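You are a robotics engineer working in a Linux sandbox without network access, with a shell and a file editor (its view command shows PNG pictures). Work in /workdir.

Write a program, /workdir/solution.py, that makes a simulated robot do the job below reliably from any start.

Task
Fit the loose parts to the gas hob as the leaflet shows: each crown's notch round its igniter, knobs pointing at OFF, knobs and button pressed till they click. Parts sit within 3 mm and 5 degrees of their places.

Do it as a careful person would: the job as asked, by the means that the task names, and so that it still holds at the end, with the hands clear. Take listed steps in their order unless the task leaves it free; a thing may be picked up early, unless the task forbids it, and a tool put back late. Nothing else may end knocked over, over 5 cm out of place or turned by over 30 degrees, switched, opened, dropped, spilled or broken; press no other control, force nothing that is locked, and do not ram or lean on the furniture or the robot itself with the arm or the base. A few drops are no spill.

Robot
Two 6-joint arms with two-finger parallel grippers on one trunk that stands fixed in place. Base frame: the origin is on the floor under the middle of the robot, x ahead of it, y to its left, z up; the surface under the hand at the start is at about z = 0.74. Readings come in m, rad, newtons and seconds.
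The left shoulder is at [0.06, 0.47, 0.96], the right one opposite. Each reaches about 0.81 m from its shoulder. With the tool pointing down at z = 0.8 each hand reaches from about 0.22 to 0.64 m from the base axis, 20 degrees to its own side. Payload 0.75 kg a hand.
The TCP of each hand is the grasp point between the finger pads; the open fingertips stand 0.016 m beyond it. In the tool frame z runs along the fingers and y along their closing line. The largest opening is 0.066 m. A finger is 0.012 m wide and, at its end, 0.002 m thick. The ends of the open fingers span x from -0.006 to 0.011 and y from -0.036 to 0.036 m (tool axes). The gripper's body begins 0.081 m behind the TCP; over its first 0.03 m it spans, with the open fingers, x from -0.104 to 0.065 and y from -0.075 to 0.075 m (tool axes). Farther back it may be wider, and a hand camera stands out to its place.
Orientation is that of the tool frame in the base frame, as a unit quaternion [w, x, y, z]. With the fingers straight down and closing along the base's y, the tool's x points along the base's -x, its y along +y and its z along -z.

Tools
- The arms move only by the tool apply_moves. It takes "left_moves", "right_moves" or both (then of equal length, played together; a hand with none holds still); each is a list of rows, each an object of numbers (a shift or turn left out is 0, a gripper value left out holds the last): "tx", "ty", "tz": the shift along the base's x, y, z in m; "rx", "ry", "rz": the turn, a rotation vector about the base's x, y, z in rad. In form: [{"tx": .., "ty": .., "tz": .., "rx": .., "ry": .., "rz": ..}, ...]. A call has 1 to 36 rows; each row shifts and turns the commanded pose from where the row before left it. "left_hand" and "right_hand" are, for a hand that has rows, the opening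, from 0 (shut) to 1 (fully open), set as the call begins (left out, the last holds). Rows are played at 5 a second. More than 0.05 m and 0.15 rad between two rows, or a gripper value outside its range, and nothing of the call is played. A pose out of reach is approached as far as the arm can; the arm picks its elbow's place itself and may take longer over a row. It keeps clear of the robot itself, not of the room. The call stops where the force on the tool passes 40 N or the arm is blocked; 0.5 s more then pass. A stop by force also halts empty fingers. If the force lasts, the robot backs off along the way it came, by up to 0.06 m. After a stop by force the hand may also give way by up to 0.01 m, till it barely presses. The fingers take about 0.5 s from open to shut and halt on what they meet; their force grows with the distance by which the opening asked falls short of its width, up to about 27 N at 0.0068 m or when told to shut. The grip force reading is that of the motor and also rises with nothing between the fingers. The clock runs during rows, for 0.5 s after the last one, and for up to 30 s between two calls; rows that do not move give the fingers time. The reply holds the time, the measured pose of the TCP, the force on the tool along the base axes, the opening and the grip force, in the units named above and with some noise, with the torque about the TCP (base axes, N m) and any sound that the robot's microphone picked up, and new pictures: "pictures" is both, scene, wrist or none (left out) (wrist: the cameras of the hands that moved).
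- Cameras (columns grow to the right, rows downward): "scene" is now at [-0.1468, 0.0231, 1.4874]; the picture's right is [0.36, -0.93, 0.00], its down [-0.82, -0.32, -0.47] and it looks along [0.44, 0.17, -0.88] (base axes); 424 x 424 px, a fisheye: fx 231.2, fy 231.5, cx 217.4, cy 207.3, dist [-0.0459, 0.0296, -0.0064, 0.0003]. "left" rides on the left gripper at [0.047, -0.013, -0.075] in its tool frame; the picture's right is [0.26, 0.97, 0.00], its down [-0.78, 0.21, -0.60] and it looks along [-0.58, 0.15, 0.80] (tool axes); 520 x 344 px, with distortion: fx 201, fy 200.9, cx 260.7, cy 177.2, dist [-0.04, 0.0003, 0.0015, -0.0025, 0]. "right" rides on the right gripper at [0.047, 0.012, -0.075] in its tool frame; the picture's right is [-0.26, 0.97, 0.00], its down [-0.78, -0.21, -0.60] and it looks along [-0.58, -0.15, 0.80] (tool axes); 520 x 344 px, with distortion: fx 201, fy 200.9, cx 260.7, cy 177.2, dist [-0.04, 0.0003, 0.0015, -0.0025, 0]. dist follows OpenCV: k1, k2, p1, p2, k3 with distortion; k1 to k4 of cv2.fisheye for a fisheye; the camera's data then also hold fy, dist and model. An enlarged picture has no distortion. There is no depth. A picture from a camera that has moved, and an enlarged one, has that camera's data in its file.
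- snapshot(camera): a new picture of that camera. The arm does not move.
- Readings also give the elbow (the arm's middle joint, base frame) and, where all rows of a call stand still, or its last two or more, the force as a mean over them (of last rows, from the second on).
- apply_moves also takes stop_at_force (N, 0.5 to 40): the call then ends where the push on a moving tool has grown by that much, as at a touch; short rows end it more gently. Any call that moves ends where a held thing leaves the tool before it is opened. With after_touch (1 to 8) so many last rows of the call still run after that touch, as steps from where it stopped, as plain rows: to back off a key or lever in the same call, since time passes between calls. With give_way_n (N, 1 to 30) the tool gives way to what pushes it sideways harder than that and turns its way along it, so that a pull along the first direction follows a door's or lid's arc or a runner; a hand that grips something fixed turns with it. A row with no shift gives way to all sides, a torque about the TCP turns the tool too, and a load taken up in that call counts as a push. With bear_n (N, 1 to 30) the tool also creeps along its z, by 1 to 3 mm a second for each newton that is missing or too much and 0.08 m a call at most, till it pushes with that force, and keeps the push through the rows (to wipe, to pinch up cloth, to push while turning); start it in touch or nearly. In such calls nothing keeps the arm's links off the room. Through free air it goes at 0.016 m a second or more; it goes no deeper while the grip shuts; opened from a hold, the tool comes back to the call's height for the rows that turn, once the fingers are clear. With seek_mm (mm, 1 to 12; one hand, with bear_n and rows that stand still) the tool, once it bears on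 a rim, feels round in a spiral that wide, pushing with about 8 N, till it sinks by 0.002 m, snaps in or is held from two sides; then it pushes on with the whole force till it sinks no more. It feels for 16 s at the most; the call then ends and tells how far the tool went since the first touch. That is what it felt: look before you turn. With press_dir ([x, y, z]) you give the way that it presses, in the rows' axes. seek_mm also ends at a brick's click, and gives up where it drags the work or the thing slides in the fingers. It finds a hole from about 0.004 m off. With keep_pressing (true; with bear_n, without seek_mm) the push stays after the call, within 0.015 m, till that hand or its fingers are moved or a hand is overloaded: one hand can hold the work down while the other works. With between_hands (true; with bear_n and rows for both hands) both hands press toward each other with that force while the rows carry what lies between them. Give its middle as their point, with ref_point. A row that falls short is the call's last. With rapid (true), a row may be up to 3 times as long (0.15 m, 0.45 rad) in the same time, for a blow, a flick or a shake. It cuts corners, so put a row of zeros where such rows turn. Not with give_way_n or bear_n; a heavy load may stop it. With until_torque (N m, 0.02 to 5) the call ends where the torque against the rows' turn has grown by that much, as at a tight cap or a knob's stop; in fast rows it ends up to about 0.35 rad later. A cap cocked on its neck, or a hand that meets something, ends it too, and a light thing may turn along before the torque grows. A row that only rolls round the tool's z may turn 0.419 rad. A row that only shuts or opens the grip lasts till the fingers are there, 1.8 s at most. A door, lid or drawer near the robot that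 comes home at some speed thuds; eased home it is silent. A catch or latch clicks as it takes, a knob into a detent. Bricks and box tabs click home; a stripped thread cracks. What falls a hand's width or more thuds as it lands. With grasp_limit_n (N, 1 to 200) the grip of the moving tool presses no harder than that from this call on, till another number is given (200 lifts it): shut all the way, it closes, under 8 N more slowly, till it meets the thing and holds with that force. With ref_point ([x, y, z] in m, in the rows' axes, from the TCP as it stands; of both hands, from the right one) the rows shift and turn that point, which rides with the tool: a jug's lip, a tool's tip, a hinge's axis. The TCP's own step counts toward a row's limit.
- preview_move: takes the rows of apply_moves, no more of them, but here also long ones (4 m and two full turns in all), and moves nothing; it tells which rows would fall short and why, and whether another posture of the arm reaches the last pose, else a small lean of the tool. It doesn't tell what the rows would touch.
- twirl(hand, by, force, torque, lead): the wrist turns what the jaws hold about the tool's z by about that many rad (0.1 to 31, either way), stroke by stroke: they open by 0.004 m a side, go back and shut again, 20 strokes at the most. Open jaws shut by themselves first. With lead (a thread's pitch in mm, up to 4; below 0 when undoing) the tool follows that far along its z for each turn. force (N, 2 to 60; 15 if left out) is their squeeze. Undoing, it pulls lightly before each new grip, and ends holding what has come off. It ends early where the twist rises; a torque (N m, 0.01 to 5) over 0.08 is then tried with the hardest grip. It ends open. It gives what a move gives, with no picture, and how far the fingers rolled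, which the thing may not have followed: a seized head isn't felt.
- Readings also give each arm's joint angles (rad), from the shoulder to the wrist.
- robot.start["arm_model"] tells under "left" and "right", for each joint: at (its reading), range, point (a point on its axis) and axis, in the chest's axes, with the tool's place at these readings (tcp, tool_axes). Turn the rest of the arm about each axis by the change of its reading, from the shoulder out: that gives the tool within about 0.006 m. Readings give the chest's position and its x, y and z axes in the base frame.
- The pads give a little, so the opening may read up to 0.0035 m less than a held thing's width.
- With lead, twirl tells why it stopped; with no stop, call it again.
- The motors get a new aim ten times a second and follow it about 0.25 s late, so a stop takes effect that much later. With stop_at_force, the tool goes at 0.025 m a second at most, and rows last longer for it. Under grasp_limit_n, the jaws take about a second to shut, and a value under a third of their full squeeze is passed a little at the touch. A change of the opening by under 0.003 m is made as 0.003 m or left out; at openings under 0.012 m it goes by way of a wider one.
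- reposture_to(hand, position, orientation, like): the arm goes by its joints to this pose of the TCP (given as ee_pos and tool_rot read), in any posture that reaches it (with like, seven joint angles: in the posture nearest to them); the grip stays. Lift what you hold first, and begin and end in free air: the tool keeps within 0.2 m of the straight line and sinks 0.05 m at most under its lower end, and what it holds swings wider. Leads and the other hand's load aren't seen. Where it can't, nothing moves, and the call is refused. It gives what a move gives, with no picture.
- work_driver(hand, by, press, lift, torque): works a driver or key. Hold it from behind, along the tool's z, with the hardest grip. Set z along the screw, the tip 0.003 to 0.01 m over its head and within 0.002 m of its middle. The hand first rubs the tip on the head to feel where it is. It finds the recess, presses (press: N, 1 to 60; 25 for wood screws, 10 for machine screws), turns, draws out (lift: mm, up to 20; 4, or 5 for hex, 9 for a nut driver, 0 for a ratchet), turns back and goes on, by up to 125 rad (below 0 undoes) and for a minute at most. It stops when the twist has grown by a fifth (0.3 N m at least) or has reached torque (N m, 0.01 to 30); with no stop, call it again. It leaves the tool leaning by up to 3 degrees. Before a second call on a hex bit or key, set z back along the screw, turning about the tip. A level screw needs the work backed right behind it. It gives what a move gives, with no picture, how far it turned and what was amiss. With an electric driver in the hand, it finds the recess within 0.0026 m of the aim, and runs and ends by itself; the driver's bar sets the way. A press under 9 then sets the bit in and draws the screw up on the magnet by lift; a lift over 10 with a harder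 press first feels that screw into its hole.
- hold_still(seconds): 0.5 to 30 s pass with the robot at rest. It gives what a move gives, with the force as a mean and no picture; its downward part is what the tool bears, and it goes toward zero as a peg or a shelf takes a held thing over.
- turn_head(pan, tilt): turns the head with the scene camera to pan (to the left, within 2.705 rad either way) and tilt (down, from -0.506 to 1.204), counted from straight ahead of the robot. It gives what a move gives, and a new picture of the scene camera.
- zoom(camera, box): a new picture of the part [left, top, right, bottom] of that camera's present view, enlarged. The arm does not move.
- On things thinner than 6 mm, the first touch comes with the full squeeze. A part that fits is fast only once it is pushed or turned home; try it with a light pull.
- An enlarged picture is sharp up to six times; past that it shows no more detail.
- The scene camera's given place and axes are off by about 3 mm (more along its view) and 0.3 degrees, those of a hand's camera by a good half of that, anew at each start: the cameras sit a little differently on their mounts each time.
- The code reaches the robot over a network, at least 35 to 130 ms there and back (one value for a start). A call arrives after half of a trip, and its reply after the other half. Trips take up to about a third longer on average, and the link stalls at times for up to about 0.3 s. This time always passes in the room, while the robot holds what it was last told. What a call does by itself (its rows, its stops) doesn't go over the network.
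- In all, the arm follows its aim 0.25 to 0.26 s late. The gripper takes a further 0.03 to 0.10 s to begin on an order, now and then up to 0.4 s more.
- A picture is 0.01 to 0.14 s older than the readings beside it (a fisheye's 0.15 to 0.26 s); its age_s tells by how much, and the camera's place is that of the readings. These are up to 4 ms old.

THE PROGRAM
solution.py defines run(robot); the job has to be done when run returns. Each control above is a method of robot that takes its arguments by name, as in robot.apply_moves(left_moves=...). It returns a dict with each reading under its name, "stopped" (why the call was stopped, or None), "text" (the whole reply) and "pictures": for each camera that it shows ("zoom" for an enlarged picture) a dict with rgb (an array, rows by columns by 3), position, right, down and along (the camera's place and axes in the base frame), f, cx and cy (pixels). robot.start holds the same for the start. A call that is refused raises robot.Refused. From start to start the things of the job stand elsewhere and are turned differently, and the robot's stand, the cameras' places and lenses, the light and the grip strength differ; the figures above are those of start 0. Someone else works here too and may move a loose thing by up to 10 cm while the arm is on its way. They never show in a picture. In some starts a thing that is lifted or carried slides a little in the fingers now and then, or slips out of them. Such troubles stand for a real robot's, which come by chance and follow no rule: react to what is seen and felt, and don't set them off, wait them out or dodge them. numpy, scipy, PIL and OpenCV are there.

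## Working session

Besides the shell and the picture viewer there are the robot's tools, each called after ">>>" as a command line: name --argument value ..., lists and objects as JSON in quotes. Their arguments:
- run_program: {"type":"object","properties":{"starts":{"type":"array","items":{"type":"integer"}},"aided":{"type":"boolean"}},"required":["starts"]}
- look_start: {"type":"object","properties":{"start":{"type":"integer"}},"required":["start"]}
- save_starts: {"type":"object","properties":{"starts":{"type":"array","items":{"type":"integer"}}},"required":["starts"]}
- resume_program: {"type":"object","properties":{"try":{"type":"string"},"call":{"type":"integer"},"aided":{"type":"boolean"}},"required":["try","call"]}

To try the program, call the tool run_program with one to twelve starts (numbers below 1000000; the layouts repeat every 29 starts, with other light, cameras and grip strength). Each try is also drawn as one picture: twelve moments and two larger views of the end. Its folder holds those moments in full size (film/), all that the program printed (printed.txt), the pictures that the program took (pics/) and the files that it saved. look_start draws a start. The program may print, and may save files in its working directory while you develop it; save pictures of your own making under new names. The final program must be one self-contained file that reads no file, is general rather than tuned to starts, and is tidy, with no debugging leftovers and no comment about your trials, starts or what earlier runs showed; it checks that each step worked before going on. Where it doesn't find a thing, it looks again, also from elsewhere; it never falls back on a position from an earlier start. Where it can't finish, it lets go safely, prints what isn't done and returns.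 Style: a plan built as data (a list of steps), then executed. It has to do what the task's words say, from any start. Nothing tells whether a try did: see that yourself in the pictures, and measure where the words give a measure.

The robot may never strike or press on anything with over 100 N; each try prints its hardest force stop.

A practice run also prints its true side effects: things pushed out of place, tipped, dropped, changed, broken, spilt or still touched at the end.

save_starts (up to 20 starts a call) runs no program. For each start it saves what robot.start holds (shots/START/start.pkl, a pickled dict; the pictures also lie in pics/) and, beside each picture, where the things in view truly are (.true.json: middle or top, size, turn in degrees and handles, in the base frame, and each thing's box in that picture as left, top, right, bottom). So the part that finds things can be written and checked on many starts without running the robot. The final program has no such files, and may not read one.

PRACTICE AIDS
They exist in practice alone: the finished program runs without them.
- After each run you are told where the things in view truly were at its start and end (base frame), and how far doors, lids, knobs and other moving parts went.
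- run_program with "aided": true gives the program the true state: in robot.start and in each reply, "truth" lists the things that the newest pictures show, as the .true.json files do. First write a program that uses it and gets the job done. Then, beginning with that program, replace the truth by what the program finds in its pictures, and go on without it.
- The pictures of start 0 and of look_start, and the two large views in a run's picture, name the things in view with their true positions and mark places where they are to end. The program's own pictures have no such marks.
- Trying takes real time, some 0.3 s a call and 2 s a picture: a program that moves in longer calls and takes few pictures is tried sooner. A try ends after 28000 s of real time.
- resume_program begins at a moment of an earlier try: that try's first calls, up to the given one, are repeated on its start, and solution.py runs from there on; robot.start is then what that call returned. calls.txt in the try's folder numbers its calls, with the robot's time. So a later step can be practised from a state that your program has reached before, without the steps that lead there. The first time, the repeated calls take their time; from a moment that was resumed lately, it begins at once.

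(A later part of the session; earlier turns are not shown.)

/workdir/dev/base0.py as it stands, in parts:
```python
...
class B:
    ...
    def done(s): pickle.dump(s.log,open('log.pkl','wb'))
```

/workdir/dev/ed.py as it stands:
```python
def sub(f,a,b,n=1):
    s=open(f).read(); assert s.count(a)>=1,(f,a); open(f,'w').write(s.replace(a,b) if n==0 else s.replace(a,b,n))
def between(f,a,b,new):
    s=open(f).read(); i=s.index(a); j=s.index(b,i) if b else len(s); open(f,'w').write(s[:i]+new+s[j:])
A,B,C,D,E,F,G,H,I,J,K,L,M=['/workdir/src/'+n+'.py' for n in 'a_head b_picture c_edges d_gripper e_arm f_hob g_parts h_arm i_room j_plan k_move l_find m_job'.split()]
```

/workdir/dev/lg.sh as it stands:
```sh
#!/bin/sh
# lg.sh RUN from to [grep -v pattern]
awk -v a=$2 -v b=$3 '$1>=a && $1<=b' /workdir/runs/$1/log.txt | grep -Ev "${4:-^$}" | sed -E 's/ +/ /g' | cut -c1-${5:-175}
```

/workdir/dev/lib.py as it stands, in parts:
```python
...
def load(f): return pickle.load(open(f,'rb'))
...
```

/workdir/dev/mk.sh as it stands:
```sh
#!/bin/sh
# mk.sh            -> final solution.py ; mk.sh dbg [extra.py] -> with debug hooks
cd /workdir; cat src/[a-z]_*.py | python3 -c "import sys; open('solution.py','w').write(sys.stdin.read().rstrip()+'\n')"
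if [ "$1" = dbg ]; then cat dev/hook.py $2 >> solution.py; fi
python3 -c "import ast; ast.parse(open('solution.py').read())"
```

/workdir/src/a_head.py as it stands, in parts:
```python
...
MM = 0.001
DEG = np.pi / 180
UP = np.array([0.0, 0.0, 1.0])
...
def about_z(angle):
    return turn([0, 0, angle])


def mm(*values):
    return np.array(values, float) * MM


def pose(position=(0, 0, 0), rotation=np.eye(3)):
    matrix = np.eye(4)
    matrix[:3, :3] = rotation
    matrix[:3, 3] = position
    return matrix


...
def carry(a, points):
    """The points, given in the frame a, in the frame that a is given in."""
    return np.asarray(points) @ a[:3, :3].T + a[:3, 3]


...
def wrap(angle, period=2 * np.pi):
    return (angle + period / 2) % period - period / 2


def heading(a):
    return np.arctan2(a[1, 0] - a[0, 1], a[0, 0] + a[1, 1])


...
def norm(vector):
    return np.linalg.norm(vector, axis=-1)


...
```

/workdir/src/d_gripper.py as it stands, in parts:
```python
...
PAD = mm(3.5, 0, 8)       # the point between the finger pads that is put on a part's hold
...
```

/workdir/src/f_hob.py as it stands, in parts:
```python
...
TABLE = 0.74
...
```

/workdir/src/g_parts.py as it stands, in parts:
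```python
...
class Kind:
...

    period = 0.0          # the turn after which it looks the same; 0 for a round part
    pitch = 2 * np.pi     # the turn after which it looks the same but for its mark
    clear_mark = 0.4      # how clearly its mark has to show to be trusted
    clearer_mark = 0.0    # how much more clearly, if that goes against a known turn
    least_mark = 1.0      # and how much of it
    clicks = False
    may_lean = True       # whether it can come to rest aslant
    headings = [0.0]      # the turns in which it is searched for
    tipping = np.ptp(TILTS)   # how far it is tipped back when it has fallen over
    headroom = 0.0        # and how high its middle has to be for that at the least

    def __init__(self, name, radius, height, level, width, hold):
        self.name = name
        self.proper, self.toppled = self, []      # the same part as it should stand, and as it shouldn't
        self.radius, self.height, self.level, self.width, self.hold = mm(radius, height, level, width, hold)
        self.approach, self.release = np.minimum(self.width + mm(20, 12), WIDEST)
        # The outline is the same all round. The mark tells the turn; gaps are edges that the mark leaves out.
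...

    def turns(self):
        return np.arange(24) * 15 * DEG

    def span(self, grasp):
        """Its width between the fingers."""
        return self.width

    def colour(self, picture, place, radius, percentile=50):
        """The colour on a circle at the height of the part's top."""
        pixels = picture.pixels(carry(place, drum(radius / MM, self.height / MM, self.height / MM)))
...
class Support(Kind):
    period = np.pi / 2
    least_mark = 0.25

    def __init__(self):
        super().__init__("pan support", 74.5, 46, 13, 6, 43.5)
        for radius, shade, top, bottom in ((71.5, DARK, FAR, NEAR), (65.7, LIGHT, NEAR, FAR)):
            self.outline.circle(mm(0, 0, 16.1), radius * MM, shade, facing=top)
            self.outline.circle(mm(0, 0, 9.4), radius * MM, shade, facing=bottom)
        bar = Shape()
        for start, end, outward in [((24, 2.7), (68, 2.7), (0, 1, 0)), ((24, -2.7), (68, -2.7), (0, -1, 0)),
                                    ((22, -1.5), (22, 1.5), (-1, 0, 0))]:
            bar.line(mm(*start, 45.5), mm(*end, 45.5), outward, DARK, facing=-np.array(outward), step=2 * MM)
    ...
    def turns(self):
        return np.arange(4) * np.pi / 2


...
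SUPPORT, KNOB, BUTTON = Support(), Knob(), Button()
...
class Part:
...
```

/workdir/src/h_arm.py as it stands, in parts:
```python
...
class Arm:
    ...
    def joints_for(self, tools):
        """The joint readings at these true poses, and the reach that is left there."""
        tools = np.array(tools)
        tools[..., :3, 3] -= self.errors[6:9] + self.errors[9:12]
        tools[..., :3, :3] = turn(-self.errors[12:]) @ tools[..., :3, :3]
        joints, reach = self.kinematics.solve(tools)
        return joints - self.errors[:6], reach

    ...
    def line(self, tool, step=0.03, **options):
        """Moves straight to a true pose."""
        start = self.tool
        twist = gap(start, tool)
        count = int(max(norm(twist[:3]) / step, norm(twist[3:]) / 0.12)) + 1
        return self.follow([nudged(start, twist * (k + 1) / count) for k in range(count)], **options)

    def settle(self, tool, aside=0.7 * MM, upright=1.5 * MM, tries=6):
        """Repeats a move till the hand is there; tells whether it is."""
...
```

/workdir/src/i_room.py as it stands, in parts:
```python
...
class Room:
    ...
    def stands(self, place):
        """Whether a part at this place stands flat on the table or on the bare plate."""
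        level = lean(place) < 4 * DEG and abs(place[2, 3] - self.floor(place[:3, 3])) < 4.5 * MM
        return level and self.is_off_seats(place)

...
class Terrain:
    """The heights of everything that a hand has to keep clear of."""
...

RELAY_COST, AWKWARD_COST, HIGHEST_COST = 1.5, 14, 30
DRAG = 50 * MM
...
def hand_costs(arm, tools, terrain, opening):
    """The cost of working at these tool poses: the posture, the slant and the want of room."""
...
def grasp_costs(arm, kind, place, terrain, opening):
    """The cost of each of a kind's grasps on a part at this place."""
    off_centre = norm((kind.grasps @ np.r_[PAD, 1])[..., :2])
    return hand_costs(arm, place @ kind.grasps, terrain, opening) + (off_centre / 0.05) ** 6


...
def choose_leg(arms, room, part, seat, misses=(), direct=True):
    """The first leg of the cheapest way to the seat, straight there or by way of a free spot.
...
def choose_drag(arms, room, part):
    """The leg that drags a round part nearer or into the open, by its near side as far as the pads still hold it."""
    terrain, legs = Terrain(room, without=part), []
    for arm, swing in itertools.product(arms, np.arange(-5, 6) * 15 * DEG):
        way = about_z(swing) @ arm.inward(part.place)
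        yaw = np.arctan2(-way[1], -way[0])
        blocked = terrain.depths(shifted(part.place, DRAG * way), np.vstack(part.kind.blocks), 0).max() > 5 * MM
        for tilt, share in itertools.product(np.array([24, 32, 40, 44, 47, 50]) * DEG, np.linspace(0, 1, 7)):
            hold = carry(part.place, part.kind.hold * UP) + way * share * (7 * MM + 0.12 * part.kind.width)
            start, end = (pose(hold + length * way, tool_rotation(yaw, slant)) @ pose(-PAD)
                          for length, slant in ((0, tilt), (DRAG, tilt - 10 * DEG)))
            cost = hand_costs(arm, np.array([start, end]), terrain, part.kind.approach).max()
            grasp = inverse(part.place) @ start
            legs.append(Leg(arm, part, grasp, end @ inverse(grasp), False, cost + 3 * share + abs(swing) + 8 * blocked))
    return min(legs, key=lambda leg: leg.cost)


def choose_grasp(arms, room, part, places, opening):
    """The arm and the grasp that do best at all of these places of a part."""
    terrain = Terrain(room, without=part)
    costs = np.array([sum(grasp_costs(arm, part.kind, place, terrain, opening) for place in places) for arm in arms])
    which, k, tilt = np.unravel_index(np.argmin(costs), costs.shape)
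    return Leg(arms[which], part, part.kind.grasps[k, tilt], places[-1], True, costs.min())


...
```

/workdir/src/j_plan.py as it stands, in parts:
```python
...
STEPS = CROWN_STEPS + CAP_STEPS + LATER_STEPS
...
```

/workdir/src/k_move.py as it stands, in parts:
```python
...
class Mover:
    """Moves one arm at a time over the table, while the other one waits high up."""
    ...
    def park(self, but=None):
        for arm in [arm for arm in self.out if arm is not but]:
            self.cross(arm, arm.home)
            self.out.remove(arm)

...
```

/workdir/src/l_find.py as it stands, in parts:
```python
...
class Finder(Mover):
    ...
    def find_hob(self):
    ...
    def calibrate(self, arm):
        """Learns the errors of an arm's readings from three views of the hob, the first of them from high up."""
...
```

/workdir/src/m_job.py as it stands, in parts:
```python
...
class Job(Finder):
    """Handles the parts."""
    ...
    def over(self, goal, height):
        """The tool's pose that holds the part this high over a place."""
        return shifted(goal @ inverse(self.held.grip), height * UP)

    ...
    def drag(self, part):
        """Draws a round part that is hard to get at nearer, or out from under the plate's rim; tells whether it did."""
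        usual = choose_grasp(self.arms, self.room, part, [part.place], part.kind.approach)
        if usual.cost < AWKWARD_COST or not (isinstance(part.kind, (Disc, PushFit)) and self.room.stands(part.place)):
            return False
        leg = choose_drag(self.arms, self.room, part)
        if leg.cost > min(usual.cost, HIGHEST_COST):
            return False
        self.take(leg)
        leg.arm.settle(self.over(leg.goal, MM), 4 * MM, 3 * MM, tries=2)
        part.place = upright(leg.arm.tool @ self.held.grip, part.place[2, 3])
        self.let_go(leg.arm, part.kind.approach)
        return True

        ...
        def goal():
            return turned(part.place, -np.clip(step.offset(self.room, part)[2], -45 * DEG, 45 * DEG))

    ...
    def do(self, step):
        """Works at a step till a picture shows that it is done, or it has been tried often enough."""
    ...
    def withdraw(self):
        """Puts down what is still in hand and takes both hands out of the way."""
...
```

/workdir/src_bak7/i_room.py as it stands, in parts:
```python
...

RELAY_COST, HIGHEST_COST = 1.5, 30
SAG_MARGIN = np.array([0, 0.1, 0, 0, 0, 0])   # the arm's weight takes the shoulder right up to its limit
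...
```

```bash
cd /workdir; python3 - <<'E'
exec(open('dev/ed.py').read())
sub('src/g_parts.py','''    def span(self, grasp):
        """Its width between the fingers."""
        return self.width
''','''    def drag_holds(self, place, way):
        """Points by which it can be dragged this way, and their costs: as far to its near side as the pads hold."""
        middle, reach = carry(place, self.hold * UP), 7 * MM + 0.12 * self.width
        return [(middle + share * reach * way, 3 * share) for share in np.linspace(0, 1, 7)]

    def span(self, grasp):
        """Its width between the fingers."""
        return self.width
''',1)
sub('src/g_parts.py','''    def turns(self):
        return np.arange(4) * np.pi / 2
''','''    def turns(self):
        return np.arange(4) * np.pi / 2

    def drag_holds(self, place, way):
        """The outer end of the bar that points about this way; the pinch swings it into line."""
        skew = wrap(np.arctan2(way[1], way[0]) - heading(place), self.period)
        end = carry(place, self.hold * UP) + 65 * MM * about_z(-skew) @ way
        return [(end, 3 * abs(skew))] if abs(skew) < 32 * DEG else []
''',1)
sub('src/g_parts.py','''    headings = [0.0]      # the turns in which it is searched for
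''','''    awkward = 14.0        # the cost of a grasp from which on it is better dragged first
    headings = [0.0]      # the turns in which it is searched for
''',1)
sub('src/g_parts.py','''    period = np.pi / 2
    least_mark = 0.25
''','''    period = np.pi / 2
    least_mark = 0.25
    awkward = 3.5         # it is too heavy for a stretched arm
''',1)
sub('src/i_room.py','RELAY_COST, AWKWARD_COST, HIGHEST_COST = 1.5, 14, 30','RELAY_COST, HIGHEST_COST = 1.5, 30',1)
sub('src/i_room.py','''    """The leg that drags a round part nearer or into the open, by its near side as far as the pads still hold it."""
    terrain, legs = Terrain(room, without=part), []
''','''    """The leg that drags a part by its near side, nearer or into the open."""
    terrain, legs = Terrain(room, without=part), []
    tilts = np.array([24, 32, 40, 44, 47, 50]) * DEG
''',1)
sub('src/i_room.py','''        for tilt, share in itertools.product(np.array([24, 32, 40, 44, 47, 50]) * DEG, np.linspace(0, 1, 7)):
            hold = carry(part.place, part.kind.hold * UP) + way * share * (7 * MM + 0.12 * part.kind.width)
''','''        for tilt, (hold, strain) in itertools.product(tilts, part.kind.drag_holds(part.place, way)):
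''',1)
sub('src/i_room.py','cost + 3 * share + abs(swing)','cost + strain + abs(swing)',1)
sub('src/m_job.py','''        """Draws a round part that is hard''','''        """Draws a part that is hard''',1)
sub('src/m_job.py','''        if usual.cost < AWKWARD_COST or not (isinstance(part.kind, (Disc, PushFit)) and self.room.stands(part.place)):
''','''        if usual.cost < part.kind.awkward or part.kind is not part.kind.proper or not self.room.stands(part.place):
''',1)
sub('src/m_job.py','''        leg.arm.settle(self.over(leg.goal, MM), 4 * MM, 3 * MM, tries=2)
''','''        leg.arm.line(self.over(leg.goal, MM), step=5 * MM)
''',1)
E
grep -n "def wrap" -A4 src/a_head.py; grep -n "class Disc" -A9 src/g_parts.py; ls shots | sort -n | tr '\n' ' '; ls shots/11 shots/11/pics; head -c 700 shots/11/pics/*scene.true.json; sed -n 140,243p src/l_find.py
```

```text
87:def wrap(angle, period=2 * np.pi):
88-    return (angle + period / 2) % period - period / 2
89-
90-
91-def heading(a):
119:class Disc(Kind):
120-    """A flat part over a spigot."""
121-
122-    sunk = 0.0            # how far below an upturned one a right one stands that shows the same rim
123-
124-    def is_there(self, picture, fit):
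125-        return fit.matched > TRACKED and not self.toppled[0].shows_spigot(picture, fit.place @ pose(self.sunk * UP))
126-
127-
128-class Crown(Disc):
0 1 2 3 4 5 6 7 8 9 10 11 12 13 14 15 16 17 18 19 20 21 22 23 24 25 26 27 28 129 132 shots/11:
pics
start.pkl

shots/11/pics:
000_left.json
000_left.png
000_left.true.json
000_right.json
000_right.png
000_right.true.json
000_scene.json
000_scene.png
000_scene.true.json
{"time_s": 0.0, "things": [{"name": "medium burner crown", "centre": [0.616, 0.102, 0.751], "size": [0.073, 0.073, 0.023], "yaw": 174.0, "tilt": 0, "foot_top_z": [0.74, 0.763], "box": [236, 238, 252, 251]}, {"name": "medium burner cap", "centre": [0.386, -0.2, 0.746], "size": [0.062, 0.062, 0.012], "yaw": -30.0, "tilt": 0, "foot_top_z": [0.74, 0.752], "box": [298, 289, 314, 304]}, {"name": "pan support", "centre": [0.362, 0.788, 0.763], "size": [0.143, 0.143, 0.046], "yaw": -110.0, "tilt": 0, "foot_top_z": [0.74, 0.786], "box": [80, 233, 108, 263]}, {"name": "medium burner crown", "centre": [0.309, 0.034, 0.751], "size": [0.073, 0.073, 0.023], "yaw": -149.0, "tilt": 0, "foot_top_z": [0.74, 0        """Looks at a part till its turn shows; tells whether it is there at all."""
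        seen = False
        for _ in self.sights(part):
            seen = True
            if part.turn_known:
                break
        return seen

    def lose(self, part):
        """Forgets a part that isn't where it was, so that it will be looked for."""
        self.room.parts.remove(part)
        self.lost_at = part.place[:3, 3]
        raise Trouble(f"the {part.kind.name} isn't where it was")

    def give_up(self, part):
        """Passes over a part that no hand can get at, so that another one will be looked for."""
        part.given_up, part.step = True, None
        self.lost_at = part.place[:3, 3]
        raise Trouble(f"no hand can get at the {part.kind.name}")

    # Missing parts

    def missing(self):
        known = [part.kind.proper for part in self.room.parts if not part.given_up]
        return [kind for kind in KINDS if known.count(kind) < sum(step.kind is kind for step in STEPS)]

    def patch(self, x, y):
        centre = carry(self.room.hob, [x, y, 0])
        return np.r_[centre[:2], self.room.floor(centre)]

    def scan(self, picture, centre):
        """What looks like missing parts that lie flat in a patch."""
        sightings = []
        for kind, floor in itertools.product(self.missing(), np.unique(self.room.floor(square(centre, PATCH)))):
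            for stance in [kind] if self.lost_at is None else [kind, *kind.toppled]:
                sightings += [(matched, part)
                              for matched, part in spot(picture, stance, [pose([*centre[:2], floor])], PATCH, AFAR)
                              if self.room.floor(part.place[:3, 3]) == floor]
        return sightings

    def scan_askew(self, picture, centre):
        """What looks like missing parts that perch on something in a patch, or lean against something."""
        for part in self.room.parts:
            if self.room.is_off_seats(part.place):
                picture.cover(part.kind.blocks, inverse(picture.camera) @ part.place)
        floors = [floor for floor in self.room.perches(centre, PATCH)
                  if floor[:3, 2] @ unit(picture.camera[:3, 3] - floor[:3, 3]) > 0.65]
        stances = [stance for kind in self.missing() for stance in [kind, *kind.toppled] if stance.may_lean]
        return [sighting for stance in stances for sighting in spot(picture, stance, floors, PATCH, LOOSE, 4)]

    def scan_by_head(self, patches):
        self.park()
        sightings = []
        for centre in itertools.starmap(self.patch, patches):
            box = self.head.frame(square(centre, PATCH), 0)
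            if box:
                close = self.link.picture("scene", box)
                close.camera = self.head_error @ close.camera
                sightings += self.scan(close, centre)
        return sightings

    def searches(self):
        """Sightings of missing parts, view by view: where one was lost, from the head, and all over the table."""
        if self.lost_at is not None:
            centre = np.r_[self.lost_at[:2], self.room.floor(self.lost_at)]
            slanted = unit(UP + self.room.outward(centre)[0])
            for facing in [UP, *(about_z(yaw * DEG) @ slanted for yaw in (0, 60, -60, 180))]:
                for arm in self.views(centre, 0.25, 1, facing):
                    picture = arm.look()
                    yield self.scan(picture, centre)
                    yield self.scan_askew(picture, centre)
            yield self.scan_by_head(TABLE_PATCHES + HOB_PATCHES)
        for slant, (x, y) in itertools.product((0.0, 0.4), TABLE_PATCHES + HOB_PATCHES):
            centre = self.patch(x, y)
            for arm in self.views(centre, 0.25, 1, about_y(-slant) @ UP):
                picture = arm.look(square(centre, 0.9 * PATCH))
                yield self.scan(picture, centre)
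                yield self.scan_askew(picture, centre) if slant else []

    def adopt(self, sightings, trusted=False):
        """Adds the best sightings to the room, as far as parts are missing and a close look bears them out."""
        for _, part in sorted(sightings, key=lambda sighting: -sighting[0]):
            if part.kind.proper in self.missing() and self.room.admits(part):
                self.room.parts.append(part)
                if not trusted and not (self.examine(part) and self.room.admits(part)):
                    self.room.parts.remove(part)

    def find(self, count):
        """Searches till this many parts are known, or nowhere is left to look."""
        for sightings in self.searches() if len(self.room.parts) < count else []:
            self.adopt(sightings)
            if len(self.room.parts) >= count:
                break
        self.lost_at = None

    def survey(self):
        self.park()
        self.find_hob()
        self.adopt(self.scan_by_head(TABLE_PATCHES), trusted=True)
        for arm in self.arms[::-1]:
            self.calibrate(arm)
        self.find(len(STEPS))
```

```bash
cd /workdir; python3 - <<'E'
exec(open('dev/ed.py').read())
sub('src/m_job.py','''        leg.arm.line(self.over(leg.goal, MM), step=5 * MM)
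''','''        leg.arm.line(self.over(leg.goal, MM), step=5 * MM)
        leg.arm.settle(self.over(leg.goal, MM), 4 * MM, 3 * MM, tries=2)
''',1)
E
cat > dev/t71.py <<'E'
exec(open('/workdir/dev/lib.py').read())
import types,json
rows=[]
for n in range(29):
    s=load('shots/%d/start.pkl'%n); T={}
    for f in glob.glob('shots/%d/pics/*.true.json'%n):
        for t in json.load(open(f))['things']: T[t['name'],tuple(t['centre'])]=t
    T=list(T.values()); h=[t for t in T if t['name']=='gas hob'][0]
    m=Mover(types.SimpleNamespace(start=s,Refused=Exception))
    hob=pose([*h['centre'][:2],0.7855]); m.room=Room(hob,hob@pose(mm(238.9,0,-45.5)))
    m.room.parts=[Part(SUPPORT,pose([*t['centre'][:2],TABLE],about_z((t['yaw']+45)*DEG)),turn_known=True) for t in T if t['name']=='pan support']
    for p in m.room.parts:
        u=choose_grasp(m.arms,m.room,p,[p.place],SUPPORT.approach)
        if u.cost>2.2:
            d=choose_drag(m.arms,m.room,p)
            rows.append((round(u.cost,1),n,p.place[:2,3].round(3),u.arm.joints_for(p.place@u.grasp)[0].round(2)[1:3],'drag %.1f'%d.cost,d.arm.joints_for(p.place@d.grasp)[0].round(2)[1:3]))
for r in sorted(rows,key=lambda r:-r[0]): print(*r)
s=load('shots/11/start.pkl'); m=Mover(types.SimpleNamespace(start=s,Refused=Exception)); K=m.arms[0].kinematics
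hob=pose([0.44,0.4,0.7855]); m.room=Room(hob,hob@pose(mm(238.9,30.6,-45.5))); az=36*DEG
for off in (0,15,30,45):
    o=[]
    for r in (0.70,0.72,0.74,0.76,0.78,0.79,0.80):
        p=Part(SUPPORT,pose(K.shoulder*[1,1,0]+r*about_z(az)[:,0]+TABLE*UP,about_z(az+off*DEG)),turn_known=True); m.room.parts=[p]
        u=choose_grasp(m.arms,m.room,p,[p.place],SUPPORT.approach); d=choose_drag(m.arms,m.room,p)
        o.append('%.2f: %.1f/%.1f q%.2f'%(r,u.cost,d.cost,d.arm.joints_for(p.place@d.grasp)[0][1]))
    print(off,' | '.join(o))
E
python3 dev/t71.py
```

```text
4.1 11 [0.684 0.854] [1.13 0.81] drag 2.6 [1.05 0.96]
0 0.70: 1.3/0.8 q0.94 | 0.72: 1.5/0.9 q0.94 | 0.74: 2.0/1.3 q0.95 | 0.76: 2.7/1.6 q1.03 | 0.78: 4.0/2.0 q1.07 | 0.79: 4.8/2.4 q1.12 | 0.80: inf/2.7 q1.15
15 0.70: 1.3/1.1 q0.89 | 0.72: 1.7/1.3 q0.97 | 0.74: 2.1/1.6 q0.99 | 0.76: 3.4/2.0 q1.05 | 0.78: 4.7/2.5 q1.10 | 0.79: inf/3.0 q1.15 | 0.80: inf/3.6 q1.17
30 0.70: 1.7/1.7 q0.97 | 0.72: 2.3/2.0 q1.01 | 0.74: 3.9/2.5 q1.07 | 0.76: inf/3.0 q1.06 | 0.78: inf/3.7 q1.14 | 0.79: inf/4.2 q1.15 | 0.80: inf/inf q1.36
45 0.70: 3.4/2.7 q0.98 | 0.72: inf/3.1 q1.05 | 0.74: inf/3.6 q1.03 | 0.76: inf/4.1 q1.11 | 0.78: inf/inf q1.35 | 0.79: inf/inf q1.35 | 0.80: inf/inf q1.35
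```

```bash
cd /workdir; sed -i 's/    awkward = 3.5         # it is too heavy/    awkward = 3.0         # it is too heavy/' src/g_parts.py; cat dev/x_far.py; cat > dev/x_sup.py <<'E'
def _run(robot):
    job = Job(robot); job.park(); job.find_hob(); job.calibrate(job.arms[0])
    for step in STEPS[:8]:
        job.room.parts.append(Part(step.kind, job.room.hob @ step.seat, turn_known=True)); job.room.parts[-1].step = step; job.done.add(step)
    for step in STEPS[9:]:
        job.room.parts.append(Part(step.kind, job.room.hob @ step.seat, turn_known=True)); job.room.parts[-1].step = step
    job.lost_at = np.array([0.684, 0.854, TABLE])
    job.do(STEPS[8]); job.withdraw(); print(STEPS[8] in job.done, job.troubles[STEPS[8]])
E
grep -n "^class Part" -B1 -A8 src/g_parts.py; sh dev/mk.sh dbg dev/x_sup.py
```

```text
def _run(robot):
    job = Job(robot); job.survey(); room = job.room; arm = job.arms[1]
    for step in (CROWN_STEPS[0], CROWN_STEPS[2], CAP_STEPS[0], STEPS[-2], STEPS[-1]):
        try:
            part = job.part_for(step); kind = part.kind
            job.examine(part)
            best = None
            for yaw in np.arange(-0.2, 0.7, 0.05):
                d = about_z(yaw)[:, 0]
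                for r in np.arange(0.752, 0.72, -0.002):
                    p = arm.kinematics.shoulder + r * d; p[2] = TABLE
                    room.parts.remove(part); ghost = Part(kind, pose(p), True)
                    leg = choose_drag([arm], room, ghost); room.parts.append(part)
                    if leg.cost < 9: break
                if leg.cost < 9 and (best is None or leg.cost - 100 * r < best[0]): best = (leg.cost - 100 * r, r, leg, ghost)
            _, r, leg, ghost = best
            near = upright(leg.goal, TABLE); terrain = Terrain(room, without=part)
            pick = grasp_costs(arm, kind, part.place, terrain, kind.approach); there = grasp_costs(arm, kind, near, terrain, kind.release)
            tilt = np.argmin(pick.min(0) + there.min(0)); k = np.argmin(pick[:, tilt]); goal = turned(near, kind.turns()[np.argmin(there[:, tilt])] - kind.turns()[k])
            LOG('FAR', kind.name, r, leg.cost, pick[k, tilt], there[:, tilt].min())
            l = Leg(arm, part, kind.grasps[k, tilt], goal, False, 5)
            job.take(l); job.lift(); job.travel(arm, job.over(goal, 37 * MM)); job.line_up(l, 12 * MM); job.set_down(goal)
            job.examine(part)
            end = leg.goal @ leg.grasp
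            job.take(Leg(arm, part, inverse(part.place) @ shifted(end, part.place[:3, 3] - near[:3, 3]), goal, False, 5))
            arm.settle(shifted(ghost.place @ leg.grasp, mm(0, 0, 1) + 2 * MM * arm.inward(near)), 2 * MM, 2 * MM)
            part.place = upright(arm.tool @ job.held.grip, TABLE)
            job.let_go(arm, kind.approach); job.examine(part)
            LOG('FAR lies at', norm((part.place[:3, 3] - arm.kinematics.shoulder)[:2]))
        except Trouble as e:
            LOG('FAR failed')
        job.do(step)
    job.withdraw()
380-@dataclass(eq=False)
381:class Part:
382-    kind: Kind
383-    place: np.ndarray
384-    turn_known: bool
385-    step: object = None       # the step that it is meant for
386-    given_up: bool = False    # no hand can get at it
387-
388-    @property
389-    def top(self):
```

>>> resume_program --try "050_start185" --call 1062

```text
start 185: the program crashed; ended at 1869 s after 0 calls; force stops 0; side effects: none; picture: runs/053_start185/film.png
truly, at the start (base frame, m): medium burner crown middle [0.616, 0.102, 0.751], turned 174.0 degrees; medium burner cap middle [0.386, -0.2, 0.746], turned -30.0 degrees; pan support middle [0.362, 0.788, 0.763], turned -110.0 degrees; medium burner crown middle [0.309, 0.034, 0.751], turned -149.0 degrees; medium burner cap middle [0.572, -0.092, 0.746], turned 145.0 degrees; pan support middle [0.684, 0.854, 0.763], turned -159.0 degrees; small burner crown middle [0.423, 0.025, 0.751], turned -121.0 degrees; small burner cap middle [0.469, -0.066, 0.746], turned -129.0 degrees; pan support middle [0.379, 1.002, 0.763], turned 175.0 degrees; hob knob middle [0.285, -0.182, 0.752], turned 105.0 degrees; hob knob middle [0.28, -0.059, 0.752], turned -123.0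 degrees; hob knob middle [0.566, -0.204, 0.752], turned 124.0 degrees; gas hob middle [0.44, 0.4, 0.773], turned -90.0 degrees
truly, at the end (base frame, m): medium burner crown middle [0.528, 0.266, 0.798], turned -90.0 degrees; medium burner cap middle [0.527, 0.545, 0.81], turned -30.0 degrees; pan support middle [0.528, 0.265, 0.809], turned -180.0 degrees; medium burner crown middle [0.528, 0.545, 0.798], turned -90.0 degrees; medium burner cap middle [0.528, 0.265, 0.81], turned -140.0 degrees; pan support middle [0.68, 0.916, 0.763], turned -157.0 degrees; small burner crown middle [0.351, 0.46, 0.798], turned -91.0 degrees; small burner cap middle [0.351, 0.46, 0.81], turned -22.0 degrees; pan support middle [0.351, 0.46, 0.809], turned -90.0 degrees; hob knob middle [0.302, 0.26, 0.801], turned -89.0 degrees; hob knob middle [0.302, 0.315, 0.801], turned -92.0 degrees; hob knob middle [0.302, 0.205, 0.801], turned -89.0 degrees; gas hob middle [0.44, 0.4, 0.773], turned -90.0 degrees
Traceback (most recent call last):
  File "solution.py", line 2471, in run
    try: _run(robot)
         ~~~~^^^^^^^
  File "solution.py", line 2484, in _run
    job = Job(robot); job.park(); job.find_hob(); job.calibrate(job.arms[0])
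  File "solution.py", line 2032, in __init__
    super().__init__(robot)
    ~~~~~~~~~~~~~~~~^^^^^^^
  File "solution.py", line 1797, in __init__
    super().__init__(robot)
    ~~~~~~~~~~~~~~~~^^^^^^^
  File "solution.py", line 1720, in __init__
    self.arms = [Arm(self.link, name) for name in ("left", "right")]
                 ~~~^^^^^^^^^^^^^^^^^
  File "solution.py", line 1093, in __init__
    self.lens = Picture(start["pictures"][name])
                        ~~~~~~~~~~~~~~~~~^^^^^^
KeyError: 'left'
```

```bash
cd /workdir; sed -i 's/^    job = Job(robot); job.park(); job.find_hob()/    robot.start["pictures"] = {c: robot.snapshot(camera=c)["pictures"][c] for c in ("left", "right")}\n    job = Job(robot); job.park(); job.find_hob()/' dev/x_sup.py; sh dev/mk.sh dbg dev/x_sup.py
```

```text
(no output)
```

>>> resume_program --try "050_start185" --call 1062

```text
start 185: the program ran to its end; ended at 2017 s after 94 calls; force stops 1, the hardest at 40 N; side effects: none; picture: runs/054_start185/film.png
truly, at the start (base frame, m): medium burner crown middle [0.616, 0.102, 0.751], turned 174.0 degrees; medium burner cap middle [0.386, -0.2, 0.746], turned -30.0 degrees; pan support middle [0.362, 0.788, 0.763], turned -110.0 degrees; medium burner crown middle [0.309, 0.034, 0.751], turned -149.0 degrees; medium burner cap middle [0.572, -0.092, 0.746], turned 145.0 degrees; pan support middle [0.684, 0.854, 0.763], turned -159.0 degrees; small burner crown middle [0.423, 0.025, 0.751], turned -121.0 degrees; small burner cap middle [0.469, -0.066, 0.746], turned -129.0 degrees; pan support middle [0.379, 1.002, 0.763], turned 175.0 degrees; hob knob middle [0.285, -0.182, 0.752], turned 105.0 degrees; hob knob middle [0.28, -0.059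, 0.752], turned -123.0 degrees; hob knob middle [0.566, -0.204, 0.752], turned 124.0 degrees; gas hob middle [0.44, 0.4, 0.773], turned -90.0 degrees
truly, at the end (base frame, m): medium burner crown middle [0.528, 0.266, 0.798], turned -90.0 degrees; medium burner cap middle [0.527, 0.545, 0.81], turned -30.0 degrees; pan support middle [0.528, 0.265, 0.809], turned -180.0 degrees; medium burner crown middle [0.528, 0.545, 0.798], turned -90.0 degrees; medium burner cap middle [0.528, 0.265, 0.81], turned -140.0 degrees; pan support middle [0.528, 0.544, 0.809], turned 90.0 degrees; small burner crown middle [0.351, 0.46, 0.798], turned -91.0 degrees; small burner cap middle [0.351, 0.46, 0.81], turned -22.0 degrees; pan support middle [0.351, 0.46, 0.809], turned -90.0 degrees; hob knob middle [0.302, 0.26, 0.801], turned -89.0 degrees; hob knob middle [0.302, 0.315, 0.801], turned -92.0 degrees; hob knob middle [0.302, 0.205, 0.801], turned -89.0 degrees; gas hob middle [0.44, 0.4, 0.773], turned -90.0 degrees
True the pan support isn't where it was
```

```bash
cd /workdir; sh dev/lg.sh 054_start185 8 90 'fit .* (hob|other)' 150
```

```text
 9 cross left [0.385 0.412 0.93 ] miss [-3.3 0.3 -2.0 -0.1 0.8 -0.3]
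 11 cross left [0.346 0.419 1. ] miss [0.2 -1.1 -4.3 0.5 0.2 -0.1]
 12 STEP rear left pan support
 12 ACT find
 13 cross left [0.587 0.814 0.866] miss [-5.2 -1.2 -5.1 -0.5 0.2 0.3]
 14 fit 14 pan support m0.66 n291 [8.4 4.3 -1.1 -0.2 0.3 -21.9] mark 0.63 spot
 15 cross left [0.605 0.864 0.873] miss [0.4 0.0 -6.6 -0.1 0.6 -0.1]
 16 fit 16 pan support m0.66 n315 [1.3 1.2 -1.8 0.1 -0.1 -0.4] mark 0.75
 16 MEASURE pan support True True at [236.9 514.8 763.0] yaw -22.3 tilt 0.0
 16 ADOPT 1 sightings -> [('pan support', '[236.9 514.8 -45.5 0.0 0.0 -22.2]')]
 16 ACT drag cost 3.1
 16 LEG left pan support from [236.9 514.8 -45.5 0.0 0.0 -22.2] to [200.0 469.4 -55.6 -8.9 4.7 -22.2] relay cost 3.1 tilt 50 q [-0.49 1.07 0.96 -0.85 
 17 cross left [0.625 0.824 0.838] miss [3.5 -2.3 -2.5 0.2 0.1 -0.1]
 18 fit 18 pan support m0.71 n334 [0.1 -0.6 -0.8 0.0 -0.1 -0.0] mark 0.80
 18 MEASURE pan support True True at [236.9 514.7 763.0] yaw -22.3 tilt 0.0
 22 settle True [-0.7 0.2 -1.6 -0.4 0.0 0.1] F [12. 5. -7.] n 4
 23 fit 23 pan support m0.73 n327 [0.2 0.2 -0.9 0.1 -0.1 -0.0] mark 0.87
 23 MEASURE pan support True True at [237.0 514.9 763.0] yaw -22.3 tilt 0.0
 27 settle True [0.6 -0.1 -1.1 -0.0 0.2 -0.2] F [-1. -1. -6.] n 4
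 28 steer [1.2 0.6 4.7] dz -3.9 F [4. 1. 2.]
 29 steer [1.1 -0.7 -0.9] dz 0.0 F [ 6. 4. -6.]
 30 steer [0.1 -1.0 -0.6] dz 0.0 F [ 7. 4. -6.]
 31 steer [-2.4 1.3 -0.1] dz 0.0 F [-9. -3. 4.]
 32 steer [-0.8 -0.5 -3.5] dz 0.0 F [-14. -7. 6.]
 33 steer [0.3 0.3 2.7] dz -13.1 F [-7. -4. 6.]
 34 steer [-0.1 0.3 0.6] dz -2.7 F [-8. -4. 6.]
 35 grip 0.0 -> 5.8 [-0.5 1.1 -1.0 -0.3 0.1 0.1]
 36 line [1.7 1.1 0.2 0.2 -0.0 -0.2] F [ 18. 8. -10.] n 1
 36 settle True [1.7 1.1 0.2 0.2 -0.0 -0.2] F [ 18. 8. -10.] n 0
 37 line [-0.1 -0.3 0.2 -0.1 -0.0 -0.0] F [ 14. 7. -10.] n 1
 38 grip 26.0 -> 25.8 [0.3 -2.6 -0.3 -0.1 0.4 0.0]
 39 line [1.1 0.1 0.8 0.3 -0.2 -0.3] F [ 7. 3. -6.] n 1
 39 LEG left pan support from [201.9 470.7 -45.5 0.0 0.0 -22.4] to [88.0 145.0 2.5 -0.0 -0.0 -134.9] final cost 4.5 tilt 40 q [-0.45 1.11 0.78 -0.64 0
 40 cross left [0.617 0.813 0.845] miss [1.1 -0.3 3.8 0.2 0.2 -0.1]
 41 fit 41 pan support m0.17 n73 [13.6 -7.2 -0.0 0.2 -0.0 -13.4] mark 0.41
 41 fit 41 pan support m0.23 n99 [11.2 -8.2 1.4 0.9 -5.1 -4.6] mark 0.34
 41 fit 41 pan support m0.18 n78 [5.5 -6.0 -2.7 2.3 -10.4 3.3] mark 0.22
 41 MEASURE pan support False True at [201.9 470.7 763.0] yaw -22.4 tilt 0.0
 41 TROUBLE the pan support isn't where it was
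 41 ACT find
 42 cross left [0.585 0.844 0.891] miss [1.2 4.3 4.6 -1.4 3.4 1.5]
 43 fit 43 pan support m0.81 n380 [-0.3 -0.2 0.5 0.3 0.0 -39.3] mark 0.74 spot
 44 cross left [0.594 0.843 0.886] miss [-2.6 -5.7 -21.7 -1.2 1.8 -0.0]
 45 fit 45 pan support m0.64 n290 [-2.2 0.9 0.2 0.1 -0.1 0.2] mark 0.71
 45 MEASURE pan support True True at [223.2 466.8 763.0] yaw -39.1 tilt 0.0
 45 ADOPT 1 sightings -> [('pan support', '[223.2 466.8 -45.5 0.0 0.0 -39.1]')]
 45 LEG left pan support from [223.2 466.8 -45.5 0.0 0.0 -39.1] to [88.0 145.0 2.5 -0.0 -0.0 -134.9] final cost 4.6 tilt 30 q [-0.51 1.17 0.6 -0.24 0.
 46 cross left [0.624 0.821 0.847] miss [1.7 -4.1 -14.5 -1.0 2.3 0.0]
 47 fit 47 pan support m0.78 n296 [2.6 -0.9 0.3 -0.1 0.0 -0.3] mark 0.80
 47 MEASURE pan support True True at [225.4 466.2 763.0] yaw -39.4 tilt 0.0
 51 settle True [-0.8 0.7 -0.8 -0.1 0.3 0.4] F [16. 10. -7.] n 4
 52 fit 52 pan support m0.75 n299 [0.1 0.6 -0.2 -0.1 0.1 -0.0] mark 0.75
 52 MEASURE pan support True True at [225.5 466.7 763.0] yaw -39.4 tilt 0.0
 55 settle True [0.0 -1.2 -0.2 -0.1 -0.0 -0.1] F [-22. -12. 1.] n 3
 56 steer [-1.5 -1.5 -3.3] dz -4.8 F [-20. -11. 4.]
 57 steer [0.8 0.9 3.2] dz 1.3 F [-1. -1. -3.]
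 58 steer [-1.7 0.1 -5.2] dz 0.0 F [25. 13. -5.]
 59 steer [-1.2 -1.1 -2.0] dz 1.9 F [27. 15. -6.]
 60 steer [-0.8 1.3 -0.4] dz 2.0 F [23. 12. -6.]
 61 steer [-0.2 -0.3 3.2] dz -11.1 F [4. 2. 4.]
 62 steer [-2.3 -1.7 -4.6] dz -3.2 F [-9. -5. 3.]
 63 steer [-1.4 -0.3 -3.0] dz 4.6 F [ 0. -0. -4.]
 64 grip 0.0 -> 5.4 [1.0 0.9 1.0 0.2 -0.4 -0.0]
 65 line [-5.7 -3.2 -26.5 -1.2 1.9 0.2] F [ 14. 8. -15.] n 1
 66 STOPPED apply_moves stopped in row 3 (left hand): the force on the tool passed its limit at 40 N (the readings are from after the stop); the comma
 66 line [5.4 3.4 -25.7 -1.4 2.5 0.2] F [-23. -12. -1.] n 1
 67 line [-1.4 -0.6 -11.3 -0.5 0.6 -0.3] F [ 24. 12. -10.] n 1
 69 cross left [0.502 0.573 0.885] miss [3.0 4.1 15.2 -3.1 0.1 -0.4]
 70 fit 70 pan support m0.67 n188 [1.4 -2.0 2.0 -2.2 -1.4 0.3] mark 0.80
 71 HELD pan support slid [3.1 0.5 -0.4 -0.4 2.5 -0.5] at [92.4 145.5 879.9] yaw -134.9 tilt 5.3
 73 settle True [-0.6 0.2 -0.8 0.2 -0.1 -0.0] F [2. 1. 2.] n 2
 74 fit 74 pan support m0.68 n193 [0.1 0.1 -0.2 -0.1 -0.0 -0.3] mark 0.73
 75 HELD pan support slid [-0.1 -0.1 0.2 -0.2 0.1 0.2] at [87.9 143.3 834.7] yaw -135.3 tilt 0.2
 75 settle True [-0.0 0.9 -1.6 0.0 -0.1 -0.3] F [2. 1. 2.] n 0
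 76 steer [-0.7 1.5 -0.6] dz -17.2 F [1. 2. 2.]
 77 steer [0.7 -0.9 0.6] dz 0.0 F [1. 1. 1.]
 78 steer [-0.3 -0.7 -1.0] dz 0.0 F [10. 4. -7.]
 79 steer [-0.5 -0.7 -0.1] dz 0.0 F [ 4. 2. -6.]
 80 steer [-0.5 -0.2 -0.1] dz 0.0 F [ 2. 2. -6.]
 81 steer [-0.4 0.7 -0.1] dz -3.5 F [2. 1. 1.]
 82 steer [-0.3 1.9 -0.4] dz -2.9 F [1. 2. 3.]
 83 fit 83 pan support m0.64 n182 [0.1 0.0 -0.1 0.1 -0.1 0.1] mark 0.62
 84 HELD pan support slid [0.0 -0.1 0.1 0.2 -0.0 0.0] at [87.7 144.4 809.4] yaw -135.5 tilt 0.6
 84 INSERTED rear left pan support True [-0.0 -0.5 -1.6 0.2 -0.5 -0.5]
 85 line [0.2 0.2 -0.5 -0.1 -0.1 0.2] F [3. 2. 2.] n 1
 86 grip 18.0 -> 17.7 [0.0 -0.1 0.0 0.0 -0.0 0.0]
 87 line [-0.7 0.2 -2.1 0.1 0.2 -0.1] F [-0. -0. -7.] n 1
 88 cross left [0.501 0.56 0.953] miss [0.9 1.2 -0.2 -1.4 2.4 -0.9]
 89 fit 89 pan support m0.62 n292 [-1.2 0.9 1.4 -0.2 0.2 0.0] mark 0.53
 89 fit 89 pan support m0.62 n292 [-1.2 0.4 -0.2 0.0 -0.3 0.0] mark 0.53
 90 MEASURE pan support True True at [86.5 144.6 811.1] yaw -135.4 tilt 0.3
 90 CHECK rear left pan support ok [-1.3 0.6 0.1 0.3 -0.4] 
 90 END rear left pan support True 117s
```

```bash
cd /workdir; python3 - <<'E'
exec(open('dev/ed.py').read())
sub('src/g_parts.py','''    awkward = 14.0        # the cost of a grasp from which on it is better dragged first
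''','''    stretch = np.inf      # how far the shoulder may lean out and still lift it with ease
''',1)
sub('src/g_parts.py','''    awkward = 3.0         # it is too heavy for a stretched arm
''','''    stretch = 1.06
''',1)
sub('src/i_room.py','RELAY_COST, HIGHEST_COST = 1.5, 30','RELAY_COST, AWKWARD_COST, HIGHEST_COST = 1.5, 14, 30',1)
sub('src/i_room.py','''    off_centre = norm((kind.grasps @ np.r_[PAD, 1])[..., :2])
    return hand_costs(arm, place @ kind.grasps, terrain, opening) + (off_centre / 0.05) ** 6
''','''    tools, off_centre = place @ kind.grasps, norm((kind.grasps @ np.r_[PAD, 1])[..., :2])
    stretched = arm.joints_for(tools.reshape(-1, 4, 4))[0][:, 1].reshape(off_centre.shape) > kind.stretch
    return hand_costs(arm, tools, terrain, opening) + (off_centre / 0.05) ** 6 + AWKWARD_COST * stretched
''',1)
sub('src/m_job.py','''usual.cost < part.kind.awkward or''','''usual.cost < AWKWARD_COST or''',1)
E
cat > dev/t72.py <<'E'
exec(open('/workdir/dev/lib.py').read())
import types,json
for n in range(29):
    s=load('shots/%d/start.pkl'%n); T={}
    for f in glob.glob('shots/%d/pics/*.true.json'%n):
        for t in json.load(open(f))['things']: T[t['name'],tuple(t['centre'])]=t
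    T=list(T.values()); h=[t for t in T if t['name']=='gas hob'][0]
    m=Mover(types.SimpleNamespace(start=s,Refused=Exception))
    hob=pose([*h['centre'][:2],0.7855]); m.room=Room(hob,hob@pose(mm(238.9,0,-45.5))); out=[]
    for stretch in (np.inf,1.06):
        SUPPORT.stretch=stretch; o=[]
        m.room.parts=[Part(st.kind,hob@st.seat,True,st) for st in STEPS[:6]]
        free=[Part(SUPPORT,pose([*t['centre'][:2],TABLE],about_z((t['yaw']+45)*DEG)),turn_known=True) for t in T if t['name']=='pan support']; m.room.parts+=free
        for st in STEPS[6:9]:
            if not free: break
            leg=min((choose_leg(m.arms,m.room,p,hob@st.seat) for p in free),key=lambda l:l.cost); p=leg.part; free.remove(p); w=''
            for _ in range(4):
                w+='%s%s%.1f(%.2f,%.2f)'%(leg.arm.name[0],'F' if leg.final else 'r',leg.cost,leg.arm.joints_for(p.place@leg.grasp)[0][1],leg.arm.joints_for(leg.goal@leg.grasp)[0][1]); p.place=leg.goal
                if leg.final: break
                leg=choose_leg(m.arms,m.room,p,hob@st.seat)
            o.append(w)
        out.append(' '.join(o))
    print(n,hob[:2,3],out[0],'' if out[0]==out[1] else '\n     => '+out[1])
E
python3 dev/t72.py; python3 dev/t71.py
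```

```text
0 [0.44 0.3 ] lF0.5(0.54,0.66) lF0.3(0.37,0.21) lF0.3(0.78,0.49) 
1 [0.44 0.25] lF0.7(0.58,0.76) lF0.3(0.31,0.27) lF0.4(0.84,0.50) 
2 [0.44 0.4 ] lF0.3(0.44,0.60) lF0.7(0.86,0.23) lF0.7(0.88,0.44) 
3 [0.44 0.4 ] lF0.3(0.41,0.60) lF1.3(0.91,-0.03) lF1.3(0.94,0.45) 
4 [0.49 0.15] lF2.9(0.84,0.88) lF0.3(0.36,0.53) lF0.5(0.76,0.64) 
5 [0.44 0.4 ] lF0.3(0.41,0.60) lF0.6(0.81,-0.01) lF1.4(0.96,0.45) 
6 [0.39 0.4 ] lF0.3(0.31,0.47) lF0.4(0.74,-0.11) lF0.4(0.85,0.37) 
7 [0.49 0.25] lF1.4(0.72,0.82) lF0.2(0.42,0.38) 
8 [0.49 0.3 ] lF0.9(0.71,0.72) lF0.2(0.49,0.33) lF2.0(1.00,0.53) 
9 [0.44 0.35] lF0.4(0.37,0.67) lF0.4(0.82,0.04) lF0.7(0.89,0.44) 
10 [0.44 0.25] lF0.7(0.76,0.76) lF0.3(0.35,0.27) lF1.8(0.97,0.44) 
11 [0.44 0.4 ] lF0.3(0.49,0.60) lF1.0(0.92,0.23) lr9.4(1.13,0.74)lF0.4(0.85,0.50) 
     => lF0.3(0.49,0.60) lF1.0(0.92,0.23) lF23.9(1.13,0.48)
12 [0.44 0.4 ] lF0.3(0.43,0.60) lF0.6(0.82,-0.01) lF2.6(0.98,0.44) 
13 [0.49 0.3 ] lF0.9(0.66,0.72) lF0.2(0.47,0.33) lF0.4(0.79,0.64) 
14 [0.44 0.3 ] lF0.5(0.72,0.66) lF0.2(0.54,0.21) lF1.2(0.93,0.42) 
15 [0.49 0.25] lF1.4(0.76,0.82) lF0.2(0.48,0.38) lF2.0(0.98,0.57) 
16 [0.44 0.35] lF0.4(0.27,0.67) lF0.9(0.90,0.26) lF1.0(0.86,0.42) 
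17 [0.39 0.35] lF0.3(0.72,0.53) lF0.3(0.36,0.04) lF0.8(0.86,0.55) 
18 [0.44 0.4 ] lF0.3(0.55,0.60) lF0.8(0.85,0.23) lF2.2(1.01,0.44) 
19 [0.44 0.3 ] lF0.4(0.64,0.66) lF0.2(0.55,0.21) lF1.0(0.85,0.42) 
20 [0.49 0.25] lF1.4(0.75,0.82) lF0.2(0.50,0.38) lF0.7(0.89,0.58) 
21 [0.44 0.35] lF0.3(0.44,0.67) lF0.6(0.88,0.04) lF4.4(1.09,0.41) 
     => lF0.3(0.44,0.67) lF0.6(0.88,0.04) lr7.9(1.01,0.61)lF0.3(0.72,0.49)
22 [0.49 0.25] lF1.4(0.54,0.82) lF0.2(0.48,0.38) lF1.3(0.94,0.53) 
23 [0.44 0.2 ] lF1.1(0.53,0.78) lF0.2(0.64,0.19) lF0.3(0.15,0.53) 
24 [0.49 0.25] lF1.4(0.61,0.82) lF0.2(0.41,0.38) lF1.1(0.89,0.53) 
25 [0.44 0.35] lF0.4(0.33,0.67) lF0.4(0.77,0.04) lF1.4(0.96,0.42) 
26 [0.44 0.3 ] lF0.5(0.67,0.66) lF0.3(0.68,0.21) lF0.3(0.24,0.49) 
27 [0.44 0.3 ] lF0.5(0.57,0.66) lF0.3(0.36,0.21) lF0.9(0.93,0.44) 
28 [0.44 0.3 ] lF0.5(0.79,0.66) lF0.3(0.35,0.21) lF2.8(1.01,0.40) 
18.1 11 [0.684 0.854] [1.13 0.81] drag 2.6 [1.05 0.96]
3.1 21 [0.608 0.911] [1.01 0.98] drag 2.0 [0.96 1.09]
0 0.70: 1.3/0.8 q0.94 | 0.72: 1.5/0.9 q0.94 | 0.74: 2.0/1.3 q0.95 | 0.76: 3.5/1.6 q1.03 | 0.78: 18.0/2.0 q1.07 | 0.79: 18.8/2.4 q1.12 | 0.80: inf/2.7 q1.15
15 0.70: 1.3/1.1 q0.89 | 0.72: 1.7/1.3 q0.97 | 0.74: 3.2/1.6 q0.99 | 0.76: 17.4/2.0 q1.05 | 0.78: 18.7/2.5 q1.10 | 0.79: inf/3.0 q1.15 | 0.80: inf/3.6 q1.17
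30 0.70: 1.7/1.7 q0.97 | 0.72: 3.3/2.0 q1.01 | 0.74: 17.9/2.5 q1.07 | 0.76: inf/3.0 q1.06 | 0.78: inf/3.7 q1.14 | 0.79: inf/4.2 q1.15 | 0.80: inf/inf q1.36
45 0.70: 17.4/2.7 q0.98 | 0.72: inf/3.1 q1.05 | 0.74: inf/3.6 q1.03 | 0.76: inf/4.1 q1.11 | 0.78: inf/inf q1.35 | 0.79: inf/inf q1.35 | 0.80: inf/inf q1.35
```

```bash
cd /workdir; sh dev/mk.sh dbg
```

```text
(no output)
```

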